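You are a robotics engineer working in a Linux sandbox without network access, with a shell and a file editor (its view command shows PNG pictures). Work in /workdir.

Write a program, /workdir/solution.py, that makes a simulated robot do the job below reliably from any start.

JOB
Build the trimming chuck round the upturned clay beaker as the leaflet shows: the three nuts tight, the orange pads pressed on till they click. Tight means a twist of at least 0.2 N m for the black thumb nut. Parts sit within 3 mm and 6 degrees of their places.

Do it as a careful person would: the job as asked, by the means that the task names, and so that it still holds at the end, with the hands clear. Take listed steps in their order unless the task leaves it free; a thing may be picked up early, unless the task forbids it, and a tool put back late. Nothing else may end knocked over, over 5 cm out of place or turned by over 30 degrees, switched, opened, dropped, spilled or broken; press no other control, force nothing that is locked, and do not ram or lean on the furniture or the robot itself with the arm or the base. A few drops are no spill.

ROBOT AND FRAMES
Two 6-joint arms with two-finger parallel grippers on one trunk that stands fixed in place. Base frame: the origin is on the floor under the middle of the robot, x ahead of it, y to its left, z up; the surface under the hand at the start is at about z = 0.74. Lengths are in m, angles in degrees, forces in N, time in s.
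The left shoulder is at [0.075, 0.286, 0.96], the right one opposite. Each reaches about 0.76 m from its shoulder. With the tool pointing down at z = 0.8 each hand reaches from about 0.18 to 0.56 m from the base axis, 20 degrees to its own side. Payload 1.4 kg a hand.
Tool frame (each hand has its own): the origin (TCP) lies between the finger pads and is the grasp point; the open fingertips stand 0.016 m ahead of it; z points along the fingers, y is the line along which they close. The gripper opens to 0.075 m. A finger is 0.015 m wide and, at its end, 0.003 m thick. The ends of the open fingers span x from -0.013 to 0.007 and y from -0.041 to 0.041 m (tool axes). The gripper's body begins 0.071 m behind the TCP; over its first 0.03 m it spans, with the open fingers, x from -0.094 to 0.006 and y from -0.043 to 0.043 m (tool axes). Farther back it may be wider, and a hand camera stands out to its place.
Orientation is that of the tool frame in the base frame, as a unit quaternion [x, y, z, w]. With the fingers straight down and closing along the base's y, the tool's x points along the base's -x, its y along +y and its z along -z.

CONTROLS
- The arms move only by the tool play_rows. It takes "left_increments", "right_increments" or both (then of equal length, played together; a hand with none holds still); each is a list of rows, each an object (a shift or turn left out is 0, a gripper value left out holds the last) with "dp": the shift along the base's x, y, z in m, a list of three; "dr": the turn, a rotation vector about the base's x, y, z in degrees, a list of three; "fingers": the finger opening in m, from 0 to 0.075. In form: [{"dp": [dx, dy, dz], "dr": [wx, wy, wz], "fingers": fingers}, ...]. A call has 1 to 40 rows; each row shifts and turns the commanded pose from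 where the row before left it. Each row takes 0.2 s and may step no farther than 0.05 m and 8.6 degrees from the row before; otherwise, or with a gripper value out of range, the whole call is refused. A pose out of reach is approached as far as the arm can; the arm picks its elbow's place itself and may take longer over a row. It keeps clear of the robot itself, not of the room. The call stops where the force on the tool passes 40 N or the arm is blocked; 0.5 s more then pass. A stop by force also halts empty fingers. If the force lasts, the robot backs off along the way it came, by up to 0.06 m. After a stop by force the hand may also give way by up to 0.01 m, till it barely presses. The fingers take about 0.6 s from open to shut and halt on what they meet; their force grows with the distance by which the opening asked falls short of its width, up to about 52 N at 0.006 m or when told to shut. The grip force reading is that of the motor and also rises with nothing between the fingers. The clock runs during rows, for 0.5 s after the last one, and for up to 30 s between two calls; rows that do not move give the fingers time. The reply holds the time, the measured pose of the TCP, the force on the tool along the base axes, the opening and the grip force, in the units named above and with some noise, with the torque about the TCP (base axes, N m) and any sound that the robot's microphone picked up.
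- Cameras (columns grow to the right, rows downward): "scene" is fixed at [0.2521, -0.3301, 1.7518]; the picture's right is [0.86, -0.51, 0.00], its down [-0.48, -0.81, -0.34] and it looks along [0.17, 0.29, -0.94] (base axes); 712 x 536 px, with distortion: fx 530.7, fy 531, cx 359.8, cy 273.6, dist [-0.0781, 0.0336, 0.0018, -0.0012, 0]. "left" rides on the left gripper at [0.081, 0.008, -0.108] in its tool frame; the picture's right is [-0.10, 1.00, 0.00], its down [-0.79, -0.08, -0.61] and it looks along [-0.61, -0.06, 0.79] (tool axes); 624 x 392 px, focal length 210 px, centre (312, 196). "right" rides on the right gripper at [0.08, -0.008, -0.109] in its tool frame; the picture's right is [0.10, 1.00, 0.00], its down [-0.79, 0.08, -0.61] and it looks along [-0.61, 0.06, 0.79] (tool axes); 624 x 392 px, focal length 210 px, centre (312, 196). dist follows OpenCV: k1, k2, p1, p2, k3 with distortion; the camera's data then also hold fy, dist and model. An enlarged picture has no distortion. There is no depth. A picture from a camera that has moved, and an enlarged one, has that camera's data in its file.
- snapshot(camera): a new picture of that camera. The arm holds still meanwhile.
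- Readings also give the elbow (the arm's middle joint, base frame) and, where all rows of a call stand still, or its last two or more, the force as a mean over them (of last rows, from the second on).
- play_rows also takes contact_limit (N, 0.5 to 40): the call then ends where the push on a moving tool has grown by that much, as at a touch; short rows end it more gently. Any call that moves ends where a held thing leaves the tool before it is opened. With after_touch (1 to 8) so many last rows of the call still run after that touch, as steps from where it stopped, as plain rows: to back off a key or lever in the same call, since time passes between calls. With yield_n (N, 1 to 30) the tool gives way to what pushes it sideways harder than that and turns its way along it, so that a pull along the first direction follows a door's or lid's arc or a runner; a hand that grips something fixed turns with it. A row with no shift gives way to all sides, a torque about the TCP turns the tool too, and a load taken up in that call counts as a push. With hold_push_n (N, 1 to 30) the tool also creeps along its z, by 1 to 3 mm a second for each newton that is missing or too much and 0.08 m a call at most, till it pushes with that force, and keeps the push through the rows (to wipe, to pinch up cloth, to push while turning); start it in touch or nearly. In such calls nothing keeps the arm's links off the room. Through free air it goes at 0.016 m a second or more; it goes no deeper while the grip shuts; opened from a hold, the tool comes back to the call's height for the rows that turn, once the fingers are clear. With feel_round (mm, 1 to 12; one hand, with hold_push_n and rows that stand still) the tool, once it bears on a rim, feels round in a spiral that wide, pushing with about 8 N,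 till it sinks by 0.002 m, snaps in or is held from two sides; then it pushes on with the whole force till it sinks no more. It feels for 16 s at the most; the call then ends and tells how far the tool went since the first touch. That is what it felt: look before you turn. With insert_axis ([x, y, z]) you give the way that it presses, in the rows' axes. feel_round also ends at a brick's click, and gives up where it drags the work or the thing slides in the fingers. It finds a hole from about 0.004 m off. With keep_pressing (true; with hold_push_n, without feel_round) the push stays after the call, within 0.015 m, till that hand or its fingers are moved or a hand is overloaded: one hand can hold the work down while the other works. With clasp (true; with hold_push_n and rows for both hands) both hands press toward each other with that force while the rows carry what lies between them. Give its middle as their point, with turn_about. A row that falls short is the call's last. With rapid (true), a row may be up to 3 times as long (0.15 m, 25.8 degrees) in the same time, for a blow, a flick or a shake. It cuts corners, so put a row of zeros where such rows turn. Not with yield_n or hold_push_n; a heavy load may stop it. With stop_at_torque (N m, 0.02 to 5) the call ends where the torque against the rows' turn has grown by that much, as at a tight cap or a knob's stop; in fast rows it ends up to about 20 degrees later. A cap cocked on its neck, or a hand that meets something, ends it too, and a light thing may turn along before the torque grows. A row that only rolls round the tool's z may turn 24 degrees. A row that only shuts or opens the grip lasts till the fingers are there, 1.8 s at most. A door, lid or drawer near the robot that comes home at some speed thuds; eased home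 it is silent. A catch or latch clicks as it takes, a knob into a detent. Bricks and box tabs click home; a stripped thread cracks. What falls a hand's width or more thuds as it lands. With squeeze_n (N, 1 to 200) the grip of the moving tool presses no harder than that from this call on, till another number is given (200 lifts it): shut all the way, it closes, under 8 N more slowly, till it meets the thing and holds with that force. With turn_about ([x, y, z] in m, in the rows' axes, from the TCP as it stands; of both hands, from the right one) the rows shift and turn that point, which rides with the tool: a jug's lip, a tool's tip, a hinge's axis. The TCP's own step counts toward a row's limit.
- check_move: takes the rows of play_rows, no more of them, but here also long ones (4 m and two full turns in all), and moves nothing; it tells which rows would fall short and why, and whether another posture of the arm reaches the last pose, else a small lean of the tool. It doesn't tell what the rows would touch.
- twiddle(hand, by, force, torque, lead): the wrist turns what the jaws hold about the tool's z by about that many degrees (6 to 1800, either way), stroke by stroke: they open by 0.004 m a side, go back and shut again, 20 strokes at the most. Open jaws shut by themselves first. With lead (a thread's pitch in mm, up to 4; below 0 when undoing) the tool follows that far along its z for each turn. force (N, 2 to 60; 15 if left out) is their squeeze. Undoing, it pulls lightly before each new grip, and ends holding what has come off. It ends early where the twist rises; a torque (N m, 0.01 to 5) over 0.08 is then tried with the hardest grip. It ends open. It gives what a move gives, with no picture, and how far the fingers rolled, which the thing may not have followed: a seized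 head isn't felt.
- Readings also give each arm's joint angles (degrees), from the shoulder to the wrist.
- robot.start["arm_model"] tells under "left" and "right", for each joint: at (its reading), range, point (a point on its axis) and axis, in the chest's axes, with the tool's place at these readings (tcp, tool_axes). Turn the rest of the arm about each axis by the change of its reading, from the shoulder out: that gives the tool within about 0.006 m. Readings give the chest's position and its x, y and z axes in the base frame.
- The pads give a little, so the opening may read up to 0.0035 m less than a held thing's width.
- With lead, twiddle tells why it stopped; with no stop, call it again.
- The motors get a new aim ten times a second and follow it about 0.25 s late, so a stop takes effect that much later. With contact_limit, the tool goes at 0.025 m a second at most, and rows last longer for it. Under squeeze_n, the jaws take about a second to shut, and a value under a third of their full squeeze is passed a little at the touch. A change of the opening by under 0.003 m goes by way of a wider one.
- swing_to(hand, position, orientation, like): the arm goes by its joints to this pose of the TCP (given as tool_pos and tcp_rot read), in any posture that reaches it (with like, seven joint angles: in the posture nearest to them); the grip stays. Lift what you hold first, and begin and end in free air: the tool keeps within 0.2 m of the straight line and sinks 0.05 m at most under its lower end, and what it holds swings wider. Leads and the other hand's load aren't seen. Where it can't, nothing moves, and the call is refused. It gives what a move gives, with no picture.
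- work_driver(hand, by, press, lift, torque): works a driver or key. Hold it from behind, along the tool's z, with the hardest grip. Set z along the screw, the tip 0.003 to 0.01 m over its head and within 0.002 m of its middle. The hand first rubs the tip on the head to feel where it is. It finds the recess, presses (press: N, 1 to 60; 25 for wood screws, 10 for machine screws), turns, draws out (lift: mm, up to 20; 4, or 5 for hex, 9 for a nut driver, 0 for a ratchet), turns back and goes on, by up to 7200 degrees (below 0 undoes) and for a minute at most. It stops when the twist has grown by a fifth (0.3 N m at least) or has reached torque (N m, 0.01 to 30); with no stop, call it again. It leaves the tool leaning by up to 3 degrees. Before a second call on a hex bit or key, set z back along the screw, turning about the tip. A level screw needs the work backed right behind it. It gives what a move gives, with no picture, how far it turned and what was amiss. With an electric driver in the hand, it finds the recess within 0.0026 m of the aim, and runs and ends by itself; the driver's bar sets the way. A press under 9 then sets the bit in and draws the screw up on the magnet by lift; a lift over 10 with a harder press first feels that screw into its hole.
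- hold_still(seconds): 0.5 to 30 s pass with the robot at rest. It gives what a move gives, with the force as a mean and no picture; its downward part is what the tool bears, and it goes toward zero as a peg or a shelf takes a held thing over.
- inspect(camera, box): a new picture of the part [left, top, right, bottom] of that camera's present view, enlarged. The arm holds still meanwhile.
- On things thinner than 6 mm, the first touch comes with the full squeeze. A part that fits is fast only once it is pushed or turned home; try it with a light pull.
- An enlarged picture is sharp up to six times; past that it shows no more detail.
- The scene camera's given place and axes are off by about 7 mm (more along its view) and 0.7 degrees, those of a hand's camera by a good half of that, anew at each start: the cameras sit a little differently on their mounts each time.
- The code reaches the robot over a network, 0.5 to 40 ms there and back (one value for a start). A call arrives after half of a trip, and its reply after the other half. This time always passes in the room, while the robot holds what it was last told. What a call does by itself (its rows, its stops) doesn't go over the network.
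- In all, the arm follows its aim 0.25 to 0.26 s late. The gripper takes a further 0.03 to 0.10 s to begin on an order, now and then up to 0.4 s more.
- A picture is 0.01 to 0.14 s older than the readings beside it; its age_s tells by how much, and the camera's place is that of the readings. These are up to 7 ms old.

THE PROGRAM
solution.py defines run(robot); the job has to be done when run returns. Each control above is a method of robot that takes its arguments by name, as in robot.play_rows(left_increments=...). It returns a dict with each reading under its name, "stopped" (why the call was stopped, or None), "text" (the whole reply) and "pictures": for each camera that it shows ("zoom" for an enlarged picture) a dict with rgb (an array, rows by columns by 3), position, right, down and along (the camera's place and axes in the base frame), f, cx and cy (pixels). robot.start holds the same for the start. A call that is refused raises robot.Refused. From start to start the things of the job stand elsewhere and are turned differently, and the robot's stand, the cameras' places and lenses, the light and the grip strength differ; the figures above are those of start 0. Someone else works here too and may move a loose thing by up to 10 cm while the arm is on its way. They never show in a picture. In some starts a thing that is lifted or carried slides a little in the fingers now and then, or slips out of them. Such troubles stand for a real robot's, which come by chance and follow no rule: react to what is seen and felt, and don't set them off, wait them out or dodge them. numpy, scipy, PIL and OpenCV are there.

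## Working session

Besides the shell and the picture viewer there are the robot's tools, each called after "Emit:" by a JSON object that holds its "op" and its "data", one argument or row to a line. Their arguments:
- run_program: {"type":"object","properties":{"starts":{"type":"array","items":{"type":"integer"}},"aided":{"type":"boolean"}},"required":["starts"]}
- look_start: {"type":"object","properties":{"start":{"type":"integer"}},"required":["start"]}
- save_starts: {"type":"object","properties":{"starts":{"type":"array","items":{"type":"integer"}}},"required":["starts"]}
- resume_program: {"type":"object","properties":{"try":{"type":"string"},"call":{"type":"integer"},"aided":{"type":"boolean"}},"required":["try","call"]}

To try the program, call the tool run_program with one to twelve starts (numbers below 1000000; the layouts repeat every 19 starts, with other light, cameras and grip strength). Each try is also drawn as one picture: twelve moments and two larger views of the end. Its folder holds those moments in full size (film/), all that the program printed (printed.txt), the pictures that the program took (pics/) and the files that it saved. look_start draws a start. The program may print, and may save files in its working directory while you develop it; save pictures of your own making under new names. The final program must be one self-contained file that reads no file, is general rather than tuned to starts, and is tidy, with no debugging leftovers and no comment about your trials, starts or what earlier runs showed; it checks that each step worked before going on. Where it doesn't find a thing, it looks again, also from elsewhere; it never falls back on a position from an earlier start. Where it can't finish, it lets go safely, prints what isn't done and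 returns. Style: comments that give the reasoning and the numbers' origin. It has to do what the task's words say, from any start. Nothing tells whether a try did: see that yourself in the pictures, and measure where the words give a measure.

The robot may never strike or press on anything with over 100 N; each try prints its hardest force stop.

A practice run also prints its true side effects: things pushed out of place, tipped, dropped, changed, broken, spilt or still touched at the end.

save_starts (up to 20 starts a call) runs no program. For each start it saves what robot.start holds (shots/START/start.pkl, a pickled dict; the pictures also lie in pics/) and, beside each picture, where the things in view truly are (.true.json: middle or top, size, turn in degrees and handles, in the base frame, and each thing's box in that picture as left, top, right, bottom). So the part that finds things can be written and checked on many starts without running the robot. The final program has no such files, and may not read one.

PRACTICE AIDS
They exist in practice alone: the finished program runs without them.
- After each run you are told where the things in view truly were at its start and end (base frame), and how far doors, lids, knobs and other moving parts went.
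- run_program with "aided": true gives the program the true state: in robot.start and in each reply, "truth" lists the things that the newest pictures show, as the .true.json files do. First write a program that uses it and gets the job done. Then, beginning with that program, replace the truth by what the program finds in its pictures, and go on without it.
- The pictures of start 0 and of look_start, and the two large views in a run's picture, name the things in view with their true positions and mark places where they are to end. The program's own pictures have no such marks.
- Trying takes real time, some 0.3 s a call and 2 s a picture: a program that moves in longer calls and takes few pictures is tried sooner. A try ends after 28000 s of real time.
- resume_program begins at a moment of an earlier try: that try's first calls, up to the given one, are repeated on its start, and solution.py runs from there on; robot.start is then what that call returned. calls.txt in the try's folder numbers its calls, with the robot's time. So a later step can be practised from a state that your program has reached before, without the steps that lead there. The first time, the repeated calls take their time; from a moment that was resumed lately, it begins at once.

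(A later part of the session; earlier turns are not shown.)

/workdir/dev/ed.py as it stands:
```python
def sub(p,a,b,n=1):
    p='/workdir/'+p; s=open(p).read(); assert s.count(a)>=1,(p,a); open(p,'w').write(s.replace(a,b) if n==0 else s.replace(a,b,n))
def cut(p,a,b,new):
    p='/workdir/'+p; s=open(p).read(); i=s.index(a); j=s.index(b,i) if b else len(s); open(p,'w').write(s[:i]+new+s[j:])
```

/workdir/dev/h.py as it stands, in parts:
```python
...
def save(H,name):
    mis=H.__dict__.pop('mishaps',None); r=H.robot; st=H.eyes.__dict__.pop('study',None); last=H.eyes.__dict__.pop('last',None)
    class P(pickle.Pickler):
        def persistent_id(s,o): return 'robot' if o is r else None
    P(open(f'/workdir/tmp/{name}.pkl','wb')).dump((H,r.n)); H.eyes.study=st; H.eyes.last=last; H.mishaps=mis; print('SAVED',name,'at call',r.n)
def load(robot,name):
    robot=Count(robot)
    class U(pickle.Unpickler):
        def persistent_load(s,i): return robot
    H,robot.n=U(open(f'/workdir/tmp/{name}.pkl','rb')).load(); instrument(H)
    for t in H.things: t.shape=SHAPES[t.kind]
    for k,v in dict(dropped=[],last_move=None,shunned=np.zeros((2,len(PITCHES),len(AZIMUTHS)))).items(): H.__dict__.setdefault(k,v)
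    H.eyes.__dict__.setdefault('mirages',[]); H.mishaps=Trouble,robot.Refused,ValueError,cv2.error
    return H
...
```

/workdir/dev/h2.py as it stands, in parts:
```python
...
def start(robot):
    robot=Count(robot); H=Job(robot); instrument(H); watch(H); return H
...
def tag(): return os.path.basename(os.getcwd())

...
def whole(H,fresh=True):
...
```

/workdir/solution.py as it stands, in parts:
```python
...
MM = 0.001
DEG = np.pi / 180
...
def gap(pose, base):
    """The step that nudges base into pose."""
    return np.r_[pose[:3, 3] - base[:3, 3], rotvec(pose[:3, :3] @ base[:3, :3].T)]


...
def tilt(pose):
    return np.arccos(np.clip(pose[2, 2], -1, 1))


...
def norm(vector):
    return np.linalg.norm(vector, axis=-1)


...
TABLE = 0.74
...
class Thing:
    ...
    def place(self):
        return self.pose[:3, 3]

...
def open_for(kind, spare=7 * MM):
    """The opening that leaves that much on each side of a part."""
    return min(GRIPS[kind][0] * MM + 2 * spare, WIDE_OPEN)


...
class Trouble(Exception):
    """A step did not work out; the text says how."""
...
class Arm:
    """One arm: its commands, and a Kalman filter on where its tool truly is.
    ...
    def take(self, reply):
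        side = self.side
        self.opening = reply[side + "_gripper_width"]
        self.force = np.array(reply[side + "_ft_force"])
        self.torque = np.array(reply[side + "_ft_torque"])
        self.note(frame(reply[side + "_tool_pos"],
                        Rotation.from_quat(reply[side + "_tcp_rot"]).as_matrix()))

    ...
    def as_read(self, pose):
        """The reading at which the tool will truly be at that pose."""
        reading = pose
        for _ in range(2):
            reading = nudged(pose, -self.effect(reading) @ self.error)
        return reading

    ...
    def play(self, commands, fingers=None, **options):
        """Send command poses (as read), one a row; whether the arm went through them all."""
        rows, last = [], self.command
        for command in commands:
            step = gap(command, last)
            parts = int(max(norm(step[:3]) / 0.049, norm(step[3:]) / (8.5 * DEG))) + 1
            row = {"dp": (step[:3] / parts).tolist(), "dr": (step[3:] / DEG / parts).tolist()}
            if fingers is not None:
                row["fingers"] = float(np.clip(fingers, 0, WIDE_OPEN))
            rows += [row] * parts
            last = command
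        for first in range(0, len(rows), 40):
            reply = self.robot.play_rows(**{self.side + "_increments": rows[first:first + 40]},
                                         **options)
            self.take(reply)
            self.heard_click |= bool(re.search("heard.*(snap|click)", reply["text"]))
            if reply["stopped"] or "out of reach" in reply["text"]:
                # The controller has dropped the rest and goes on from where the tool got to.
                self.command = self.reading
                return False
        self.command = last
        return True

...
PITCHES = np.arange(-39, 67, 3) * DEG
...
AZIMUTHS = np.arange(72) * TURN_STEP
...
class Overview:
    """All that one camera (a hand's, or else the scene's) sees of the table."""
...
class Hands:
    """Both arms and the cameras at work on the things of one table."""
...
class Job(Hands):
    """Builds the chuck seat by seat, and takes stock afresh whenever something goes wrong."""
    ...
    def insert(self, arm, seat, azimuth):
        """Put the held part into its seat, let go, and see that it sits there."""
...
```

```bash
cd /workdir; python - <<'E'
import sys; sys.path.insert(0,'dev')
from ed import *
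sub('dev/h.py',"dict(dropped=[],last_move=None,shunned=np.zeros((2,len(PITCHES),len(AZIMUTHS))))","dict(dropped=[],last_move=None,failed=[])")
E
cat > dev/h3.py <<'E'
"""dev: forced mid-carry drops (fingers opened), no tightening"""
from h2 import *
def droppy(H,quota=None):
    R=H.robot
    Job.tighten=lambda s,seat: None
    if quota is not None: H.quota=dict(quota)
    follow=Arm.follow
    def fol(a,way,fingers=None):
        if not (a.held and H.quota.get(a.held.kind,0)>0 and sys._getframe(1).f_code.co_name=='travel' and len(way)>5 and not H.failed and H.last_move and H.last_move.thing is a.held and H.next_seat0().kind==a.held.kind):
            return follow(a,way,fingers)
        kind=a.held.kind; H.quota[kind]-=1
        rng=np.random.default_rng(int(abs(H.plate.place[0])*1e5)+R.n)
        k=int(rng.integers(1,max(2,min(9,len(way)-3))))
        rows,last=[],a.command
        for i,p in enumerate(way[:k+3]):
            c=a.as_read(p); s=gap(c,last); n=int(max(norm(s[:3])/0.049,norm(s[3:])/(8.5*DEG)))+1
            rows+=[{'dp':(s[:3]/n).tolist(),'dr':(s[3:]/DEG/n).tolist(),'fingers':0.0 if i<k else open_for(kind,8*MM)}]*n; last=c
        r=R.play_rows(**{a.side+'_increments':rows}); a.take(r); a.command=a.reading
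        print('!! DROP',kind,'at',np.round((way[min(k+1,len(way)-1)]@a.grip)[:3,3],3),'call',R.n)
        raise Trouble('forced drop')
    Arm.follow=fol
    Job.next_seat0=lambda s: [x for x in s.seats if not x.done][0]
    nov=Overview.novelties
    def nv(s,kind):
        px=nov(s,kind); im=s.picture.rgb[...,::-1].copy(); im[s.new>0.06]=im[s.new>0.06]//2+np.array([100,0,100],np.uint8)
        for i,p in enumerate(px): cv2.putText(im,str(i),(int(p[0])+12,int(p[1])),0,.7,(0,255,255),2)
        cv2.imwrite(f'N{R.n:04d}_{kind}.jpg',im); return px
    Overview.novelties=nv
    sv=Hands.survey
    def g(s):
        n=R.n
        if s.bench is not None: save(s,f's_{tag()}_{n}')
        sv(s)
        print('   things',[(t.kind,*np.round(t.middle,3).tolist(),round(tilt(t.pose)/DEG)) for t in s.things if not t.fitted and (t.fallen or t.place[2]>TABLE+8*MM)])
    Hands.survey=g
E
cat > dev/stub_drop.py <<'E'
import sys; sys.path.insert(0,'/workdir/dev')
from h3 import *
def run(robot):
    H=start(robot)
    droppy(H,dict(pin=1,beaker=1,rod=2,slider=1,nut=1,pad=1,spinner=1))
    whole(H)
E
cp dev/stub_drop.py solution.py; cat dev/ctx.sh
```

```text
grep -v -E "^SAVED|^MISSING" /workdir/runs/$1/log.txt | grep -m${3:-3} -B${2:-6} "^!!" | sed -E 's/ +/ /g' | cut -c1-165
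```

Emit:
{"op": "run_program", "data": {
  "starts": [1,2,3,4]
}}

```text
start 1: the program ran to its end; ended at 1331 s after 1478 calls; force stops 0; side effects: none; picture: runs/036_start1/film.png
truly, at the start (base frame, m): chuck plate middle [0.57, -0.101, 0.77], turned -89.0 degrees; centre pin middle [0.546, -0.289, 0.763], turned -7.0 degrees; centring cone middle [0.388, -0.296, 0.752], turned -158.0 degrees; leather-hard beaker middle [0.458, -0.53, 0.792], turned 28.0 degrees; trimming spinner middle [0.738, -0.334, 0.749], turned -63.0 degrees; chuck slider middle [0.356, 0.002, 0.751], turned 71.0 degrees; chuck rod middle [0.475, -0.318, 0.781], turned -90.0 degrees; chuck slider middle [0.643, 0.157, 0.751], turned 60.0 degrees; chuck rod middle [0.475, -0.362, 0.781], turned -90.0 degrees; chuck slider middle [0.48, 0.23, 0.751], turned 116.0 degrees; chuck rod middle [0.475, -0.406, 0.781], turned -90.0 degrees; black thumb nut middle [0.685, 0.058, 0.747], turned 74.0 degrees; chuck pad middle [0.726, -0.21, 0.749], turned 154.0 degrees; black thumb nut middle [0.392, -0.083, 0.747], turned 104.0 degrees; chuck pad middle [0.315, 0.157, 0.749], turned -107.0 degrees; black thumb nut middle [0.449, 0.12, 0.747], turned -84.0 degrees
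truly, at the end (base frame, m): chuck plate middle [0.57, -0.101, 0.77], turned -89.0 degrees; leather-hard beaker middle [0.571, -0.101, 0.828], turned 130.0 degrees; trimming spinner middle [0.572, -0.1, 0.89], turned 7.0 degrees; chuck slider middle [0.643, -0.1, 0.787], turned 0.0 degrees; chuck rod middle [0.621, -0.1, 0.816], turned -4.0 degrees; chuck slider middle [0.535, -0.164, 0.787], turned -120.0 degrees; chuck rod middle [0.546, -0.144, 0.816], turned -30.0 degrees; chuck slider middle [0.534, -0.039, 0.787], turned 122.0 degrees; chuck rod middle [0.546, -0.058, 0.816], turned -2.0 degrees; black thumb nut middle [0.525, -0.181, 0.801], turned 24.0 degrees; chuck pad middle [0.546, -0.144, 0.848], turned -171.0 degrees; black thumb nut middle [0.523, -0.022, 0.801], turned 95.0 degrees; chuck pad middle [0.621, -0.1, 0.848], turned 165.0 degrees; black thumb nut middle [0.662, -0.1, 0.801], turned -154.0 degrees; chuck pad middle [0.546, -0.058, 0.848], turned 141.0 degrees; rod block middle [0.475, -0.343, 0.752], turned -90.0 degrees
!! DROP slider at [ 0.34 -0.02  0.81] call 108
!! slider 1: forced drop
!! DROP nut at [0.53 0.06 0.82] call 390
!! nut 1: forced drop
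!! DROP pin at [ 0.56 -0.21  0.82] call 608
!! pin: forced drop
!! DROP beaker at [ 0.51 -0.45  0.84] call 894
!! beaker: forced drop
!! DROP rod at [ 0.46 -0.41  0.86] call 999
!! rod 1: forced drop
!! DROP rod at [ 0.47 -0.36  0.86] call 1085
!! rod 2: forced drop
!! DROP pad at [0.31 0.16 0.88] call 1209
!! pad 1: forced drop
!! DROP spinner at [ 0.73 -0.34  0.83] call 1360
!! spinner: forced drop
   inspect spinner 0.9093655589123867 [1.4 0.8] 0.2
BUILT 1309.5

start 2: the program ran to its end; ended at 1402 s after 1827 calls; force stops 0; side effects: tc beaker broken; picture: runs/036_start2/film.png
truly, at the start (base frame, m): chuck plate middle [0.576, -0.122, 0.77], turned -85.0 degrees; centre pin middle [0.457, -0.279, 0.763], turned -141.0 degrees; centring cone middle [0.392, -0.129, 0.752], turned -123.0 degrees; leather-hard beaker middle [0.527, -0.447, 0.792], turned 33.0 degrees; trimming spinner middle [0.546, -0.361, 0.749], turned 91.0 degrees; chuck slider middle [0.392, 0.047, 0.751], turned -25.0 degrees; chuck rod middle [0.358, -0.302, 0.781], turned -82.0 degrees; chuck slider middle [0.713, 0.231, 0.751], turned -21.0 degrees; chuck rod middle [0.364, -0.346, 0.781], turned -82.0 degrees; chuck slider middle [0.402, 0.13, 0.751], turned -2.0 degrees; chuck rod middle [0.37, -0.389, 0.781], turned -82.0 degrees; black thumb nut middle [0.304, -0.12, 0.747], turned 151.0 degrees; chuck pad middle [0.427, 0.191, 0.749], turned 105.0 degrees; black thumb nut middle [0.298, 0.232, 0.747], turned -95.0 degrees; chuck pad middle [0.544, 0.235, 0.749], turned -104.0 degrees; black thumb nut middle [0.28, -0.006, 0.747], turned 100.0 degrees
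truly, at the end (base frame, m): chuck plate middle [0.576, -0.122, 0.77], turned -85.0 degrees; centre pin middle [0.576, -0.122, 0.785], turned 89.0 degrees; centring cone middle [0.577, -0.122, 0.788], turned -83.0 degrees; trimming spinner middle [0.546, -0.361, 0.749], turned 91.0 degrees; chuck slider middle [0.535, -0.063, 0.787], turned 124.0 degrees; chuck rod middle [0.358, -0.302, 0.781], turned -82.0 degrees; chuck slider middle [0.545, -0.188, 0.787], turned -115.0 degrees; chuck rod middle [0.364, -0.345, 0.781], turned -82.0 degrees; chuck slider middle [0.649, -0.116, 0.787], turned 4.0 degrees; chuck rod middle [0.37, -0.389, 0.781], turned -82.0 degrees; black thumb nut middle [0.536, -0.205, 0.801], turned 126.0 degrees; chuck pad middle [0.427, 0.191, 0.749], turned 105.0 degrees; black thumb nut middle [0.668, -0.114, 0.801], turned 178.0 degrees; chuck pad middle [0.544, 0.235, 0.749], turned -104.0 degrees; black thumb nut middle [0.524, -0.046, 0.801], turned 49.0 degrees; chuck pad middle [0.546, 0.053, 0.749], turned -177.0 degrees
!! DROP slider at [0.48 0.06 0.83] call 80
!! slider 1: forced drop
!! DROP nut at [0.32 0.22 0.82] call 295
!! nut 1: forced drop
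!! DROP pin at [ 0.48 -0.25  0.84] call 458
!! pin: forced drop
!! pin: the pin is where no hand can take it
!! pin: the pin is where no hand can take it
!! pin: the pin is where no hand can take it
!! pin: the pin is where no hand can take it
!! DROP beaker at [ 0.53 -0.43  0.84] call 1411
!! beaker: forced drop
!! note heard: crash
!! beaker: no loose beaker is to be seen
!! beaker: no loose beaker is to be seen
!! beaker: no loose beaker is to be seen
!! beaker: no loose beaker is to be seen
!! beaker: no loose beaker is to be seen
!! beaker: no loose beaker is to be seen
GAVE UP Trouble('beaker: no loose beaker is to be seen')

start 3: the program ran to its end; ended at 1544 s after 3226 calls; force stops 0; side effects: none; picture: runs/036_start3/film.png
truly, at the start (base frame, m): chuck plate middle [0.571, -0.107, 0.77], turned -87.0 degrees; centre pin middle [0.4, -0.164, 0.763], turned 34.0 degrees; centring cone middle [0.653, -0.34, 0.752], turned 137.0 degrees; leather-hard beaker middle [0.278, -0.363, 0.792], turned -147.0 degrees; trimming spinner middle [0.621, -0.439, 0.749], turned -170.0 degrees; chuck slider middle [0.267, -0.04, 0.751], turned -79.0 degrees; chuck rod middle [0.491, -0.311, 0.781], turned -68.0 degrees; chuck slider middle [0.664, 0.107, 0.751], turned -89.0 degrees; chuck rod middle [0.508, -0.352, 0.781], turned -68.0 degrees; chuck slider middle [0.289, 0.064, 0.751], turned 145.0 degrees; chuck rod middle [0.524, -0.392, 0.781], turned -68.0 degrees; black thumb nut middle [0.384, -0.249, 0.747], turned 132.0 degrees; chuck pad middle [0.526, 0.181, 0.749], turned 13.0 degrees; black thumb nut middle [0.322, -0.021, 0.747], turned -109.0 degrees; chuck pad middle [0.385, -0.089, 0.749], turned -79.0 degrees; black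 thumb nut middle [0.607, 0.08, 0.747], turned 75.0 degrees
truly, at the end (base frame, m): chuck plate middle [0.571, -0.107, 0.77], turned -88.0 degrees; centre pin middle [0.4, -0.164, 0.763], turned 34.0 degrees; centring cone middle [0.653, -0.34, 0.752], turned 137.0 degrees; leather-hard beaker middle [0.278, -0.363, 0.792], turned -147.0 degrees; trimming spinner middle [0.621, -0.439, 0.749], turned -170.0 degrees; chuck slider middle [0.644, -0.103, 0.787], turned 2.0 degrees; chuck rod middle [0.491, -0.311, 0.781], turned -68.0 degrees; chuck slider middle [0.538, -0.171, 0.787], turned -118.0 degrees; chuck rod middle [0.508, -0.352, 0.781], turned -68.0 degrees; chuck slider middle [0.532, -0.046, 0.787], turned 122.0 degrees; chuck rod middle [0.524, -0.392, 0.781], turned -68.0 degrees; black thumb nut middle [0.746, -0.17, 0.754], turned 63.0 degrees; chuck pad middle [0.526, 0.181, 0.749], turned 13.0 degrees; black thumb nut middle [0.654, -0.106, 0.801], turned 174.0 degrees; chuck pad middle [0.385, -0.089, 0.749], turned -79.0 degrees; black thumb nut middle [0.607, 0.08, 0.747], turned 75.0 degrees
: 2
!! note stops so far: 2
!! note stops so far: 2
!! note stops so far: 2
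!! note stops so far: 2
!! note stops so far: 2
!! note stops so far: 2
!! note stops so far: 2
!! note stops so far: 2
!! nut 1: the nut is where no hand can take it
!! note stops so far: 2
!! note stops so far: 2
!! note stops so far: 2
!! note stops so far: 2
!! note stops so far: 2
!! note stops so far: 2
!! note stops so far: 2
!! note stops so far: 2
!! note stops so far: 2
!! note stops so far: 2
!! note stops so far: 2
!! note stops so far: 2
!! note stops so far: 3
!! note stopped in row 12 (right hand): the arm was blocked; the commanded pose is now the measured one
!! taking stock: the right arm was stopped on its way
!! note stops so far: 3
!! note stops so far: 3
!! note stops so far: 3
!! note stops so far: 3
!! note stops so far: 3
!! note stops so far: 3
!! note stops so far: 3
!! note stops so far: 3
!! note stops so far: 3
!! note stops so far: 3
!! note stops so far: 3
!! note stops so far: 3
!! note stops so far: 3
!! note stops so far: 3
!! note stops so far: 3
!! note right hand out of reach, approached as far as the arm can: row 12 (row 12: the arm is stretched; short by 0.004 m and 0.0 degrees)
!! note stops so far: 3
!! taking stock: the right arm was stopped on its way
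!! note stops so far: 3
!! note stops so far: 4
!! note stopped in row 2 (right hand): the arm was blocked; the commanded pose is now the measured one
!! note stops so far: 4
!! note stops so far: 4
!! note stops so far: 4
!! note stops so far: 4
!! note stops so far: 4
!! note stops so far: 4
!! note stops so far: 4
!! note stops so far: 4
!! note stops so far: 4
!! note stops so far: 4
!! note stops so far: 5
!! note stopped in row 11 (right hand): the arm was blocked; the commanded pose is now the measured one
!! taking stock: the right arm was stopped on its way
!! note stops so far: 5
!! note stops so far: 5
!! note stops so far: 5
!! note stops so far: 5
!! note stops so far: 5
!! note stops so far: 5
!! note stops so far: 5
!! note stops so far: 5
!! note stops so far: 5
!! note stops so far: 5
!! note stops so far: 5
!! note stops so far: 5
!! note stops so far: 6
!! note stopped in row 13 (right hand): the arm was blocked; the commanded pose is now the measured one
!! taking stock: the right arm was stopped on its way
!! note stops so far: 6
!! note stops so far: 6
!! note stops so far: 6
!! note stops so far: 6
GAVE UP Trouble('taking stock: the right arm was stopped on its way')

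start 4: the program ran to its end; ended at 1548 s after 1590 calls; force stops 0; side effects: none; picture: runs/036_start4/film.png
truly, at the start (base frame, m): chuck plate middle [0.435, -0.159, 0.77], turned -175.0 degrees; centre pin middle [0.262, -0.393, 0.763], turned -153.0 degrees; centring cone middle [0.587, -0.43, 0.752], turned 58.0 degrees; leather-hard beaker middle [0.613, -0.539, 0.792], turned 162.0 degrees; trimming spinner middle [0.625, -0.21, 0.749], turned -54.0 degrees; chuck slider middle [0.332, 0.024, 0.751], turned 161.0 degrees; chuck rod middle [0.441, -0.371, 0.781], turned -92.0 degrees; chuck slider middle [0.694, -0.07, 0.751], turned -79.0 degrees; chuck rod middle [0.439, -0.415, 0.781], turned -92.0 degrees; chuck slider middle [0.625, 0.071, 0.751], turned 49.0 degrees; chuck rod middle [0.438, -0.459, 0.781], turned -92.0 degrees; black thumb nut middle [0.453, 0.123, 0.747], turned 176.0 degrees; chuck pad middle [0.587, 0.181, 0.749], turned 156.0 degrees; black thumb nut middle [0.604, -0.001, 0.747], turned -105.0 degrees; chuck pad middle [0.401, 0.238, 0.749], turned -130.0 degrees; black thumb nut middle [0.418, 0.026, 0.747], turned 156.0 degrees
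truly, at the end (base frame, m): chuck plate middle [0.435, -0.159, 0.77], turned -175.0 degrees; leather-hard beaker middle [0.435, -0.159, 0.828], turned 129.0 degrees; trimming spinner middle [0.435, -0.16, 0.89], turned -38.0 degrees; chuck slider middle [0.442, -0.231, 0.787], turned -85.0 degrees; chuck rod middle [0.391, -0.139, 0.816], turned -56.0 degrees; chuck slider middle [0.37, -0.129, 0.787], turned 155.0 degrees; chuck rod middle [0.44, -0.208, 0.816], turned 44.0 degrees; chuck slider middle [0.495, -0.117, 0.787], turned 35.0 degrees; black thumb nut middle [0.444, -0.251, 0.801], turned 136.0 degrees; chuck pad middle [0.391, -0.139, 0.848], turned 125.0 degrees; black thumb nut middle [0.352, -0.121, 0.801], turned -132.0 degrees; chuck pad middle [0.44, -0.208, 0.848], turned -107.0 degrees; black thumb nut middle [0.51, -0.106, 0.801], turned 64.0 degrees; chuck pad middle [0.477, -0.13, 0.848], turned -11.0 degrees; rod block middle [0.44, -0.393, 0.752], turned -92.0 degrees; witness cone middle [0.482, 0.315, 0.764], turned -82.0 degrees
!! DROP slider at [0.36 0.02 0.82] call 109
!! slider 1: forced drop
!! DROP nut at [0.44 0.01 0.82] call 370
!! nut 1: forced drop
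!! note right hand out of reach, approached as far as the arm can: row 6 (row 6: the arm would meet the robot's body; short by 0.011 m and 7.0 degrees)
!! pin: the right arm was stopped on its way
!! DROP beaker at [ 0.61 -0.53  0.82] call 734
!! beaker: forced drop
!! DROP rod at [ 0.44 -0.37  0.86] call 863
!! rod 1: forced drop
!! DROP rod at [ 0.45 -0.29  0.87] call 950
!! rod 3: forced drop
!! rod 2: the rod is not where it should be
!! rod 2: the rod is where no hand can take it
!! rod 2: the rod is not where it should be
!! DROP pad at [0.39 0.14 0.77] call 1338
!! pad 1: forced drop
!! DROP spinner at [ 0.61 -0.21  0.87] call 1486
!! spinner: forced drop
   inspect spinner 0.9552238805970149 [0.5 0.6] 0.6
BUILT 1531.5
```

```bash
cd /workdir; for s in 1 2; do echo "#### $s"; grep -E "^!!|lead|hunted|things|^plan|^push|MISSING \{'" runs/036_start$s/log.txt | grep -v "stops so far" | sed -E 's/ +/ /g' | cut -c1-170 | awk '/DROP/{p=1} p' | head -90; done
```

```text
#### 1
!! DROP slider at [ 0.34 -0.02 0.81] call 108
!! slider 1: forced drop
 things []
plan slider 2.86 right 33 85 15 (0, 0) [ 0.34 -0.02 0.74] [ 0.61 -0.1 0.78]
plan slider 2.04 left 36 -35 -30 (0, 0) [0.48 0.21 0.74] [ 0.54 -0.06 0.78]
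plan slider 4.37 left 33 -5 -85 (0, 0) [0.63 0.14 0.74] [0.29 0.05 0.74]
plan slider 0.88 right 12 95 -5 (0, 0) [0.29 0.05 0.74] [ 0.54 -0.15 0.78]
plan nut 3.34 right 42 50 20 (0, 0) [0.44 0.12 0.74] [ 0.65 -0.1 0.79]
!! DROP nut at [0.53 0.06 0.82] call 390
!! nut 1: forced drop
 things []
plan nut 4.57 right 39 75 10 (0, 0) [0.49 0.09 0.74] [ 0.65 -0.1 0.79]
plan nut 1.94 right 21 35 25 (0, 0) [ 0.38 -0.08 0.74] [ 0.52 -0.02 0.79]
plan nut 4.97 left 51 -10 -60 (0, 0) [0.68 0.06 0.74] [ 0.52 -0.18 0.79]
plan pin 0.86 right 21 0 20 (0, 0) [ 0.54 -0.29 0.74] [ 0.56 -0.1 0.76]
!! DROP pin at [ 0.56 -0.21 0.82] call 608
!! pin: forced drop
 lead pin [ 0.57 -0.24 0.74] [(0.92, 90, 6), (0.87, 90, 6), (0.41, 0, 0)]
 lead pin [ 0.67 -0.12 0.74] [(0.73, 90, 42), (0.49, 90, 42), (0.16, 0, 36), (0.0, 0, 0), (0.0, 90, 6), (0.0, 90, 6)]
 lead pin [ 0.54 -0.07 0.74] [(0.45, 90, 42), (0.4, 0, 36), (0.39, 90, 42), (0.0, 0, 0)]
 lead pin [ 0.51 -0.03 0.74] [(0.84, 90, 42), (0.51, 90, 42), (0.08, 0, 36), (0.0, 0, 0)]
 lead pin [ 0.52 -0.2 0.74] [(0.56, 0, 36), (0.53, 90, 42), (0.48, 90, 42), (0.0, 0, 0), (0.0, 90, 6), (0.0, 90, 6)]
 lead pin [ 0.56 -0.16 0.74] [(0.52, 0, 36), (0.29, 90, 42), (0.16, 90, 42), (0.0, 0, 0)]
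 lead pin [ 0.51 -0.23 0.74] [(0.16, 90, 6), (0.08, 90, 6), (0.0, 0, 0)]
 lead pin [0.6 0.14 0.74] [(0.21, 0, 0), (0.04, 90, 6), (0.04, 90, 6)]
 hunted pin True [ 0.57 -0.23 0.75] 90 51 0.93
 things [('pin', 0.572, -0.234, 0.746, 90)]
plan pin 10.07 right 21 51 None lying (0, 0) [ 0.59 -0.22 0.75] [0.36 0.02 0.75]
plan pin 4.53 left -33 -129 -39 lying (0, 0) [0.37 0.02 0.75] [ 0.56 -0.1 0.76]
plan cone 4.0 right 39 0 60 (0, 0) [ 0.38 -0.3 0.74] [ 0.56 -0.1 0.78]
plan beaker 1.18 right 27 -30 20 (0, 0) [ 0.45 -0.53 0.74] [ 0.56 -0.1 0.78]
!! DROP beaker at [ 0.51 -0.45 0.84] call 894
!! beaker: forced drop
 things []
plan beaker 2.17 right 27 -55 40 (0, 0) [ 0.48 -0.49 0.74] [ 0.56 -0.1 0.78]
plan rod 7.69 right 33 -15 0 (3, 0) [ 0.46 -0.41 0.75] [ 0.61 -0.1 0.78]
!! DROP rod at [ 0.46 -0.41 0.86] call 999
!! rod 1: forced drop
 things []
plan rod 7.73 right 66 -5 80 (3, 0) [ 0.46 -0.32 0.75] [ 0.61 -0.1 0.78]
plan rod 2.77 right 24 -10 25 (0, 0) [ 0.46 -0.36 0.75] [ 0.54 -0.06 0.78]
!! DROP rod at [ 0.47 -0.36 0.86] call 1085
!! rod 2: forced drop
 things []
plan rod 3.86 right 24 -50 35 (0, 0) [ 0.46 -0.41 0.75] [ 0.54 -0.06 0.78]
plan rod 2.46 right 33 -10 50 (0, 0) [ 0.47 -0.37 0.75] [ 0.54 -0.15 0.78]
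plan pad 5.72 right 36 60 0 (6.5, 0) [0.31 0.16 0.74] [ 0.61 -0.1 0.84]
!! DROP pad at [0.31 0.16 0.88] call 1209
!! pad 1: forced drop
 things []
plan pad 6.65 right 36 90 0 (6.5, 0) [0.31 0.16 0.74] [ 0.61 -0.1 0.84]
plan pad 2.9 left 39 -20 -45 (0, 0) [0.56 0.14 0.74] [ 0.54 -0.06 0.84]
plan pad 3.77 right 48 15 50 (0, 0) [ 0.72 -0.21 0.74] [ 0.54 -0.15 0.84]
plan spinner 2.82 right 51 -5 20 (0, 0) [ 0.73 -0.34 0.74] [ 0.56 -0.1 0.88]
!! DROP spinner at [ 0.73 -0.34 0.83] call 1360
!! spinner: forced drop
 things []
plan spinner 3.94 right 51 -15 55 (0, 0) [ 0.73 -0.34 0.74] [ 0.56 -0.1 0.88]
#### 2
!! DROP slider at [0.48 0.06 0.83] call 80
!! slider 1: forced drop
 things []
plan slider 3.25 right 45 50 55 (0, 0) [0.44 0.09 0.74] [ 0.62 -0.12 0.78]
plan slider 4.0 left 12 10 -95 (0, 0) [0.36 0.05 0.74] [0.24 0.08 0.74]
plan slider 1.52 right 21 105 0 (0, 0) [0.24 0.08 0.74] [ 0.54 -0.09 0.78]
plan slider 4.27 left 54 40 -55 (0, 0) [0.69 0.23 0.74] [ 0.55 -0.17 0.78]
plan nut 3.54 right 45 65 15 (0, 0) [0.29 0.23 0.74] [ 0.66 -0.12 0.79]
!! DROP nut at [0.32 0.22 0.82] call 295
!! nut 1: forced drop
 things []
plan nut 4.51 right 45 95 10 (0, 0) [0.29 0.23 0.74] [ 0.66 -0.12 0.79]
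plan nut 1.67 right 21 55 5 (0, 0) [ 0.27 -0.01 0.74] [ 0.52 -0.05 0.79]
plan nut 1.3 right 12 35 10 (0, 0) [ 0.3 -0.13 0.74] [ 0.53 -0.21 0.79]
plan pin 1.05 right 24 0 20 (0, 0) [ 0.45 -0.29 0.74] [ 0.57 -0.13 0.76]
!! DROP pin at [ 0.48 -0.25 0.84] call 458
!! pin: forced drop
 lead pin [ 0.48 -0.27 0.74] [(0.54, 90, 6), (0.53, 90, 6), (0.06, 0, 0)]
 lead pin [0.42 0.15 0.74] [(0.36, 0, 0), (0.2, 90, 6), (0.15, 90, 6)]
 lead pin [ 0.67 -0.11 0.74] [(0.77, 90, 42), (0.72, 90, 42), (0.13, 90, 6), (0.13, 90, 6), (0.09, 0, 36), (0.0, 0, 0)]
 lead pin [ 0.66 -0.16 0.74] [(0.37, 90, 42), (0.13, 0, 36), (0.0, 90, 42), (-0.01, 0, 0)]
 lead pin [ 0.53 -0.11 0.74] [(1.0, 90, 42), (0.8, 90, 42), (0.4, 0, 36), (0.0, 0, 0)]
 lead pin [ 0.62 -0.13 0.74] [(0.14, 0, 36), (0.01, 90, 42), (0.0, 0, 0), (0.0, 90, 42)]
 lead pin [ 0.57 -0.22 0.74] [(0.32, 90, 42), (0.21, 0, 36), (0.0, 90, 42), (-0.0, 0, 0)]
 lead pin [ 0.57 -0.09 0.74] [(0.47, 90, 65), (0.4, 90, 42), (0.39, 0, 59), (0.37, 90, 65), (0.3, 0, 36), (0.01, 90, 42)]
 hunted pin True [ 0.52 -0.07 0.78] 90 -49 0.71
 things [('pin', 0.515, -0.065, 0.782, 90)]
!! pin: the pin is where no hand can take it
 lead pin [ 0.49 -0.27 0.74] [(0.58, 90, 6), (0.51, 90, 6), (0.05, 0, 0)]
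 lead pin [0.42 0.15 0.74] [(0.34, 0, 0), (0.14, 90, 6), (0.11, 90, 6)]
 lead pin [ 0.67 -0.11 0.74] [(0.74, 90, 42), (0.61, 90, 42), (0.15, 90, 6), (0.12, 90, 6), (0.08, 0, 36), (0.0, 0, 0)]
 lead pin [ 0.69 -0.18 0.74] [(0.35, 90, 6), (0.3, 90, 6), (0.29, 90, 42), (0.29, 90, 42), (0.04, 0, 36), (-0.0, 0, 0)]
 lead pin [ 0.62 -0.13 0.74] [(0.23, 90, 42), (0.16, 0, 36), (0.0, 0, 0), (0.0, 90, 42)]
 lead pin [ 0.54 -0.11 0.74] [(0.6, 90, 42), (0.49, 0, 36), (0.07, 90, 42), (0.0, 0, 0)]
 lead pin [ 0.57 -0.09 0.74] [(0.53, 90, 42), (0.42, 90, 65), (0.38, 0, 59), (0.32, 90, 65), (0.29, 0, 36), (0.02, 90, 42)]
 lead pin [ 0.52 -0.05 0.74] [(0.45, 90, 42), (0.39, 90, 42), (0.21, 0, 36), (0.0, 0, 0), (0.0, 90, 6), (0.0, 90, 6)]
 hunted pin True loose [ 0.65 -0.12 0.78] 89 -176 0.79
 things [('pin', 0.652, -0.115, 0.783, 89)]
!! pin: the pin is where no hand can take it
 lead pin [ 0.49 -0.27 0.74] [(0.62, 90, 6), (0.54, 90, 6), (0.07, 0, 0)]
 lead pin [0.41 0.15 0.74] [(0.35, 0, 0), (0.07, 90, 6), (0.03, 90, 6)]
 lead pin [ 0.67 -0.11 0.74] [(0.83, 90, 42), (0.6, 90, 42), (0.15, 90, 6), (0.11, 90, 6), (0.08, 0, 36), (0.0, 0, 0)]
 lead pin [ 0.66 -0.16 0.74] [(0.14, 0, 36), (0.04, 90, 42), (0.01, 0, 0), (0.0, 90, 42)]
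 lead pin [0.67 0.27 0.74] [(0.5, 90, 6), (0.44, 90, 6), (0.33, 0, 0)]
 lead pin [ 0.69 -0.18 0.74] [(0.38, 90, 42), (0.37, 90, 6), (0.29, 90, 42), (0.24, 90, 6), (0.1, 0, 0), (0.09, 0, 36)]
 lead pin [ 0.53 -0.11 0.74] [(0.64, 90, 42), (0.62, 90, 42), (0.44, 0, 36), (0.0, 0, 0)]
 lead pin [ 0.57 -0.09 0.74] [(0.53, 90, 42), (0.49, 90, 42), (0.25, 0, 36), (0.0, 0, 0)]
 hunted pin True loose [ 0.65 -0.11 0.78] 92 6 0.85
 things [('pin', 0.651, -0.111, 0.78, 92)]
!! pin: the pin is where no hand can take it
 lead pin [ 0.48 -0.27 0.74] [(0.55, 90, 6), (0.54, 90, 6), (0.07, 0, 0)]
 lead pin [0.42 0.15 0.74] [(0.33, 0, 0), (0.19, 90, 6), (0.11, 90, 6)]
 lead pin [ 0.67 -0.11 0.74] [(0.82, 90, 42), (0.7, 90, 42), (0.16, 90, 6), (0.12, 90, 6), (0.08, 0, 36), (0.0, 0, 0)]
 lead pin [ 0.66 -0.16 0.74] [(0.35, 90, 42), (0.04, 0, 36), (0.0, 0, 0), (0.0, 90, 42)]
 lead pin [ 0.62 -0.13 0.74] [(0.25, 90, 42), (0.13, 0, 36), (0.0, 0, 0), (0.0, 90, 42)]
 lead pin [ 0.54 -0.11 0.74] [(0.56, 90, 42), (0.51, 0, 36), (0.01, 90, 42), (0.0, 0, 0)]
 lead pin [ 0.57 -0.22 0.74] [(0.38, 90, 42), (0.24, 0, 36), (0.0, 90, 42), (-0.01, 0, 0)]
 lead pin [ 0.56 -0.17 0.74] [(0.21, 90, 42), (0.17, 0, 36), (0.0, 0, 0), (0.0, 90, 42)]
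 hunted pin False loose [ 0.65 -0.11 0.78] 92 5 0.91
 hunted pin True [ 0.53 -0.08 0.78] 90 -38 0.68
 things [('pin', 0.53, -0.08, 0.782, 90)]
!! pin: the pin is where no hand can take it
 lead pin [ 0.48 -0.27 0.74] [(0.54, 90, 6), (0.53, 90, 6), (0.09, 0, 0)]
 lead pin [0.41 0.15 0.74] [(0.35, 0, 0), (0.09, 90, 6), (0.02, 90, 6)]
 lead pin [ 0.67 -0.11 0.74] [(0.74, 90, 42), (0.55, 90, 42), (0.11, 90, 6), (0.11, 90, 6), (0.08, 0, 36), (0.0, 0, 0)]
 lead pin [ 0.62 -0.13 0.74] [(0.19, 0, 36), (0.11, 90, 42), (0.1, 90, 42), (0.0, 0, 0)]
 lead pin [ 0.66 -0.16 0.74] [(0.14, 0, 36), (0.05, 0, 0), (0.0, 90, 42), (-0.04, 90, 42)]
 lead pin [ 0.54 -0.11 0.74] [(0.53, 90, 42), (0.48, 0, 36), (0.05, 90, 42), (0.0, 0, 0)]
 lead pin [0.67 0.27 0.74] [(0.51, 90, 6), (0.45, 90, 6), (0.28, 0, 0)]
 lead pin [ 0.52 -0.05 0.74] [(0.45, 90, 42), (0.43, 90, 42), (0.21, 0, 36), (0.0, 0, 0), (0.0, 90, 6), (0.0, 90, 6)]
 hunted pin False [ 0.66 -0.11 0.8 ] 0 44 0.51
 hunted pin True [ 0.48 -0.27 0.75] 90 18 0.92
 things [('pin', 0.479, -0.271, 0.746, 90)]
plan pin 7.85 right 9 18 None lying (0, 0) [ 0.5 -0.26 0.75] [0.31 0.02 0.75]
plan pin 4.18 left -33 -121 -37 lying (0, 0) [0.32 0.02 0.75] [ 0.57 -0.13 0.76]
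plan cone 4.1 right 39 25 65 (0, 0) [ 0.38 -0.14 0.74] [ 0.57 -0.13 0.78]
plan beaker 1.34 right 27 -20 20 (0, 0) [ 0.52 -0.45 0.74] [ 0.57 -0.13 0.78]
!! DROP beaker at [ 0.53 -0.43 0.84] call 1411
!! beaker: forced drop
!! note heard: crash
MISSING {'beaker': 1} cal [array([ 6.47, 0.39, -6.32]), array([ 2.53, -4.26, 0.87])]
 things []
!! beaker: no loose beaker is to be seen
MISSING {'beaker': 1} cal [array([ 6.47, 0.39, -6.32]), array([ 2.53, -4.26, 0.87])]
 things []
!! beaker: no loose beaker is to be seen
MISSING {'beaker': 1} cal [array([ 6.47, 0.39, -6.32]), array([ 2.53, -4.26, 0.87])]
 things []
!! beaker: no loose beaker is to be seen
MISSING {'beaker': 1} cal [array([ 6.47, 0.39, -6.32]), array([ 2.53, -4.26, 0.87])]
```

```bash
cd /workdir; for s in 3 4; do echo "#### $s"; grep -E "^!!|hunted|things|^plan|^push|MISSING \{'" runs/036_start$s/log.txt | grep -v "stops so far" | sed -E 's/ +/ /g' | cut -c1-170 | awk '/DROP/{p=1} p' | head -62; done
```

```text
#### 3
!! DROP slider at [0.38 0.02 0.83] call 509
!! slider 2: forced drop
 things []
plan slider 1.87 left 36 -35 -50 (0, 0) [0.32 0.04 0.74] [ 0.52 -0.07 0.78]
plan slider 2.95 left 48 -15 -45 (0, 0) [0.64 0.13 0.74] [ 0.52 -0.15 0.78]
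plan nut 3.54 right 42 55 20 (0, 0) [ 0.29 -0.02 0.74] [ 0.64 -0.1 0.79]
!! DROP nut at [ 0.3 -0.03 0.81] call 703
!! nut 1: forced drop
 things []
plan nut 4.42 right 45 -20 5 (0, 0) [ 0.36 -0.25 0.74] [ 0.64 -0.1 0.79]
!! nut 1: the nut is not where it should be
 hunted nut True [ 0.3 -0.03 0.75] 0 43 0.81
 things []
!! clearing the way: the nut is where no hand can take it
 hunted nut True loose [ 0.29 -0.03 0.76] 3 17 0.86
 things [('nut', 0.292, -0.031, 0.757, 3)]
plan nut 3.73 right 21 85 60 (0, 0) [ 0.29 -0.03 0.75] [0.29 0.05 0.74]
plan nut 5.04 right 51 80 40 (0, 0) [0.29 0.05 0.74] [ 0.64 -0.1 0.79]
!! nut 1: the nut is not where it should be
 hunted nut False [ 0.72 -0.17 0.75] 90 -26 0.53
 hunted nut False loose [ 0.44 -0.17 0.79] 90 -150 0.14
 hunted nut True loose [ 0.51 -0.19 0.75] 20 71 0.74
 hunted nut False loose [ 0.73 -0.18 0.75] 1 170 0.58
 hunted nut False loose [ 0.47 -0.33 0.76] 85 -140 0.46
 hunted nut False [ 0.16 -0.07 0.75] 90 -179 0.45
 hunted nut False [ 0.17 -0.38 0.75] 90 -179 0.26
 things [('nut', 0.62, -0.108, 0.805, 1)]
plan nut 6.43 right 54 5 -5 (0, 0) [ 0.62 -0.11 0.8 ] [ 0.64 -0.1 0.79]
!! nut 1: the nut is not where it should be
 hunted nut True [ 0.47 -0.15 0.75] 0 -26 0.72
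 hunted nut False [ 0.72 -0.17 0.75] 0 107 0.43
 hunted nut True loose [ 0.51 -0.19 0.76] 15 83 0.74
 things [('nut', 0.51, -0.19, 0.755, 15)]
!! clearing the way: the nut is where no hand can take it
 hunted nut False [ 0.72 -0.17 0.75] 90 -27 0.49
!! note stopped in row 12 (right hand): the arm was blocked; the commanded pose is now the measured one
!! taking stock: the right arm was stopped on its way
 hunted nut False loose [ 0.72 -0.17 0.76] 91 -26 0.44
!! note stopped in row 11 (right hand): the arm was blocked; the commanded pose is now the measured one
!! taking stock: the right arm was stopped on its way
 hunted nut False [ 0.73 -0.17 0.75] 0 -60 0.45
 hunted nut False [ 0.44 -0.17 0.79] 90 -151 0.09
 hunted nut True loose [ 0.52 -0.2 0.76] 11 64 0.88
 hunted nut False [ 0.72 -0.17 0.75] 90 -28 0.49
 hunted nut False loose [ 0.47 -0.33 0.77] 86 -140 0.42
 hunted nut False [ 0.16 -0.05 0.75] 90 -180 0.41
 hunted nut False [ 0.16 -0.06 0.75] 90 -180 0.45
 hunted nut False [ 0.17 -0.38 0.75] 90 -178 0.18
 hunted nut False [ 0.72 -0.17 0.75] 90 -25 0.36
 hunted nut False loose [ 0.47 -0.18 0.75] 90 -134 0.33
 hunted nut True loose [ 0.5 -0.19 0.78] 3 34 0.81
 things [('nut', 0.515, -0.199, 0.759, 11), ('nut', 0.502, -0.194, 0.782, 3)]
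!! nut 1: the nut is where no hand can take it
 hunted nut False loose [ 0.72 -0.17 0.75] 94 -20 0.51
!! note stopped in row 12 (right hand): the arm was blocked; the commanded pose is now the measured one
!! taking stock: the right arm was stopped on its way
 hunted nut False [ 0.72 -0.17 0.75] 90 -25 0.45
 hunted nut False [ 0.5 -0.2 0.79] 90 -117 0.58
!! note right hand out of reach, approached as far as the arm can: row 12 (row 12: the arm is stretched; short by 0.004 m and 0.0 degrees)
!! taking stock: the right arm was stopped on its way
!! note stopped in row 2 (right hand): the arm was blocked; the commanded pose is now the measured one
 hunted nut False [ 0.72 -0.17 0.75] 90 -26 0.49
#### 4
!! DROP slider at [0.36 0.02 0.82] call 109
!! slider 1: forced drop
 things []
plan slider 1.79 left 33 -30 -45 (0, 0) [0.61 0.06 0.74] [ 0.48 -0.13 0.78]
plan slider 2.35 right 12 -25 90 (0, 0) [0.35 0.02 0.74] [ 0.44 -0.2 0.78]
plan slider 5.95 right 54 45 -60 (0, 0) [ 0.69 -0.04 0.74] [ 0.34 -0.36 0.74]
plan slider 0.44 right 12 15 -5 (0, 0) [ 0.34 -0.37 0.74] [ 0.39 -0.13 0.78]
plan nut 1.28 right 12 45 25 (0, 0) [0.42 0.03 0.74] [ 0.51 -0.1 0.79]
!! DROP nut at [0.44 0.01 0.82] call 370
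!! nut 1: forced drop
 things []
plan nut 2.25 right 12 80 -10 (0, 0) [0.42 0.03 0.74] [ 0.51 -0.1 0.79]
plan nut 2.34 right 27 50 10 (0, 0) [0.45 0.13 0.74] [ 0.44 -0.25 0.79]
plan nut 2.87 left 33 -30 -55 (0, 0) [0.6 0.01 0.74] [ 0.35 -0.12 0.79]
plan pin 0.64 right 12 -70 25 (0, 0) [ 0.26 -0.39 0.74] [ 0.43 -0.15 0.76]
!! note right hand out of reach, approached as far as the arm can: row 6 (row 6: the arm would meet the robot's body; short by 0.011 m and 7.0 degrees)
!! pin: the right arm was stopped on its way
 things []
plan pin 1.48 right 12 -70 0 (0, 0) [ 0.26 -0.39 0.74] [ 0.43 -0.15 0.76]
plan cone 3.89 right 33 -45 -25 (0, 0) [ 0.59 -0.43 0.74] [ 0.43 -0.15 0.78]
plan beaker 1.76 right 36 -25 20 (0, 0) [ 0.62 -0.54 0.74] [ 0.43 -0.15 0.78]
!! DROP beaker at [ 0.61 -0.53 0.82] call 734
!! beaker: forced drop
 hunted beaker True [ 0.55 -0.47 0.77] 95 134 0.99
 things [('beaker', 0.551, -0.475, 0.771, 95)]
plan beaker 6.6 right 21 -46 None lying (0, 0) [ 0.59 -0.51 0.78] [0.33 0.04 0.75]
plan beaker 0.13 right 12 55 25 (0, 0) [0.33 0.04 0.74] [ 0.43 -0.15 0.78]
plan rod 2.16 right 9 -10 40 (0, 0) [ 0.44 -0.37 0.75] [ 0.48 -0.13 0.78]
!! DROP rod at [ 0.44 -0.37 0.86] call 863
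!! rod 1: forced drop
 things []
plan rod 3.01 right 9 -45 40 (0, 0) [ 0.44 -0.46 0.75] [ 0.48 -0.13 0.78]
plan rod 2.77 right 12 -10 15 (0, 0) [ 0.44 -0.37 0.75] [ 0.44 -0.2 0.78]
!! DROP rod at [ 0.45 -0.29 0.87] call 950
!! rod 3: forced drop
 things []
plan rod 7.99 right 33 -50 85 (3, 0) [ 0.44 -0.41 0.75] [ 0.44 -0.2 0.78]
plan rod 2.07 right 12 -15 60 (0, 0) [ 0.44 -0.4 0.75] [ 0.39 -0.13 0.78]
!! rod 2: the rod is not where it should be
 hunted rod False [ 0.41 -0.34 0.76] 115 173 0.64
 hunted rod False loose [ 0.76 -0.01 0.74] 90 -90 0.6
 hunted rod False [ 0.49 -0.11 0.8 ] 62 -139 0.61
 hunted rod False [ 0.37 -0.15 0.77] 40 49 0.61
 hunted rod False loose [ 0.42 -0.45 0.76] 108 74 0.55
 hunted rod False [ 0.75 -0.03 0.75] 86 91 0.54
 hunted rod True [ 0.42 -0.44 0.75] 86 -93 0.76
 things [('rod', 0.42, -0.442, 0.746, 86)]
!! rod 2: the rod is where no hand can take it
 hunted rod True [ 0.43 -0.34 0.75] 86 -10 0.67
 things [('rod', 0.427, -0.342, 0.746, 86)]
plan rod 10.52 right 33 -10 None lying (-56, 0) [ 0.39 -0.34 0.74] [ 0.29 -0.03 0.74]
plan rod 4.3 right -9 57 -27 lying (0, 0) [ 0.29 -0.04 0.74] [ 0.39 -0.13 0.78]
!! rod 2: the rod is not where it should be
 hunted rod True [ 0.3 -0.01 0.75] 86 -122 0.82
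 things [('rod', 0.301, -0.014, 0.746, 86)]
plan rod 4.84 left -9 -122 -46 lying (0, 0) [0.32 0.02 0.74] [ 0.39 -0.13 0.78]
plan pad 3.18 left 12 -10 -50 (0, 0) [0.4 0.25 0.74] [0.31 0. 0.74]
!! DROP pad at [0.39 0.14 0.77] call 1338
!! pad 1: forced drop
 things []
plan pad 3.43 right 27 40 35 (0, 0) [0.52 0.06 0.74] [ 0.48 -0.13 0.84]
plan pad 3.38 right 33 55 85 (0, 0) [0.4 0.2 0.74] [ 0.44 -0.2 0.84]
```

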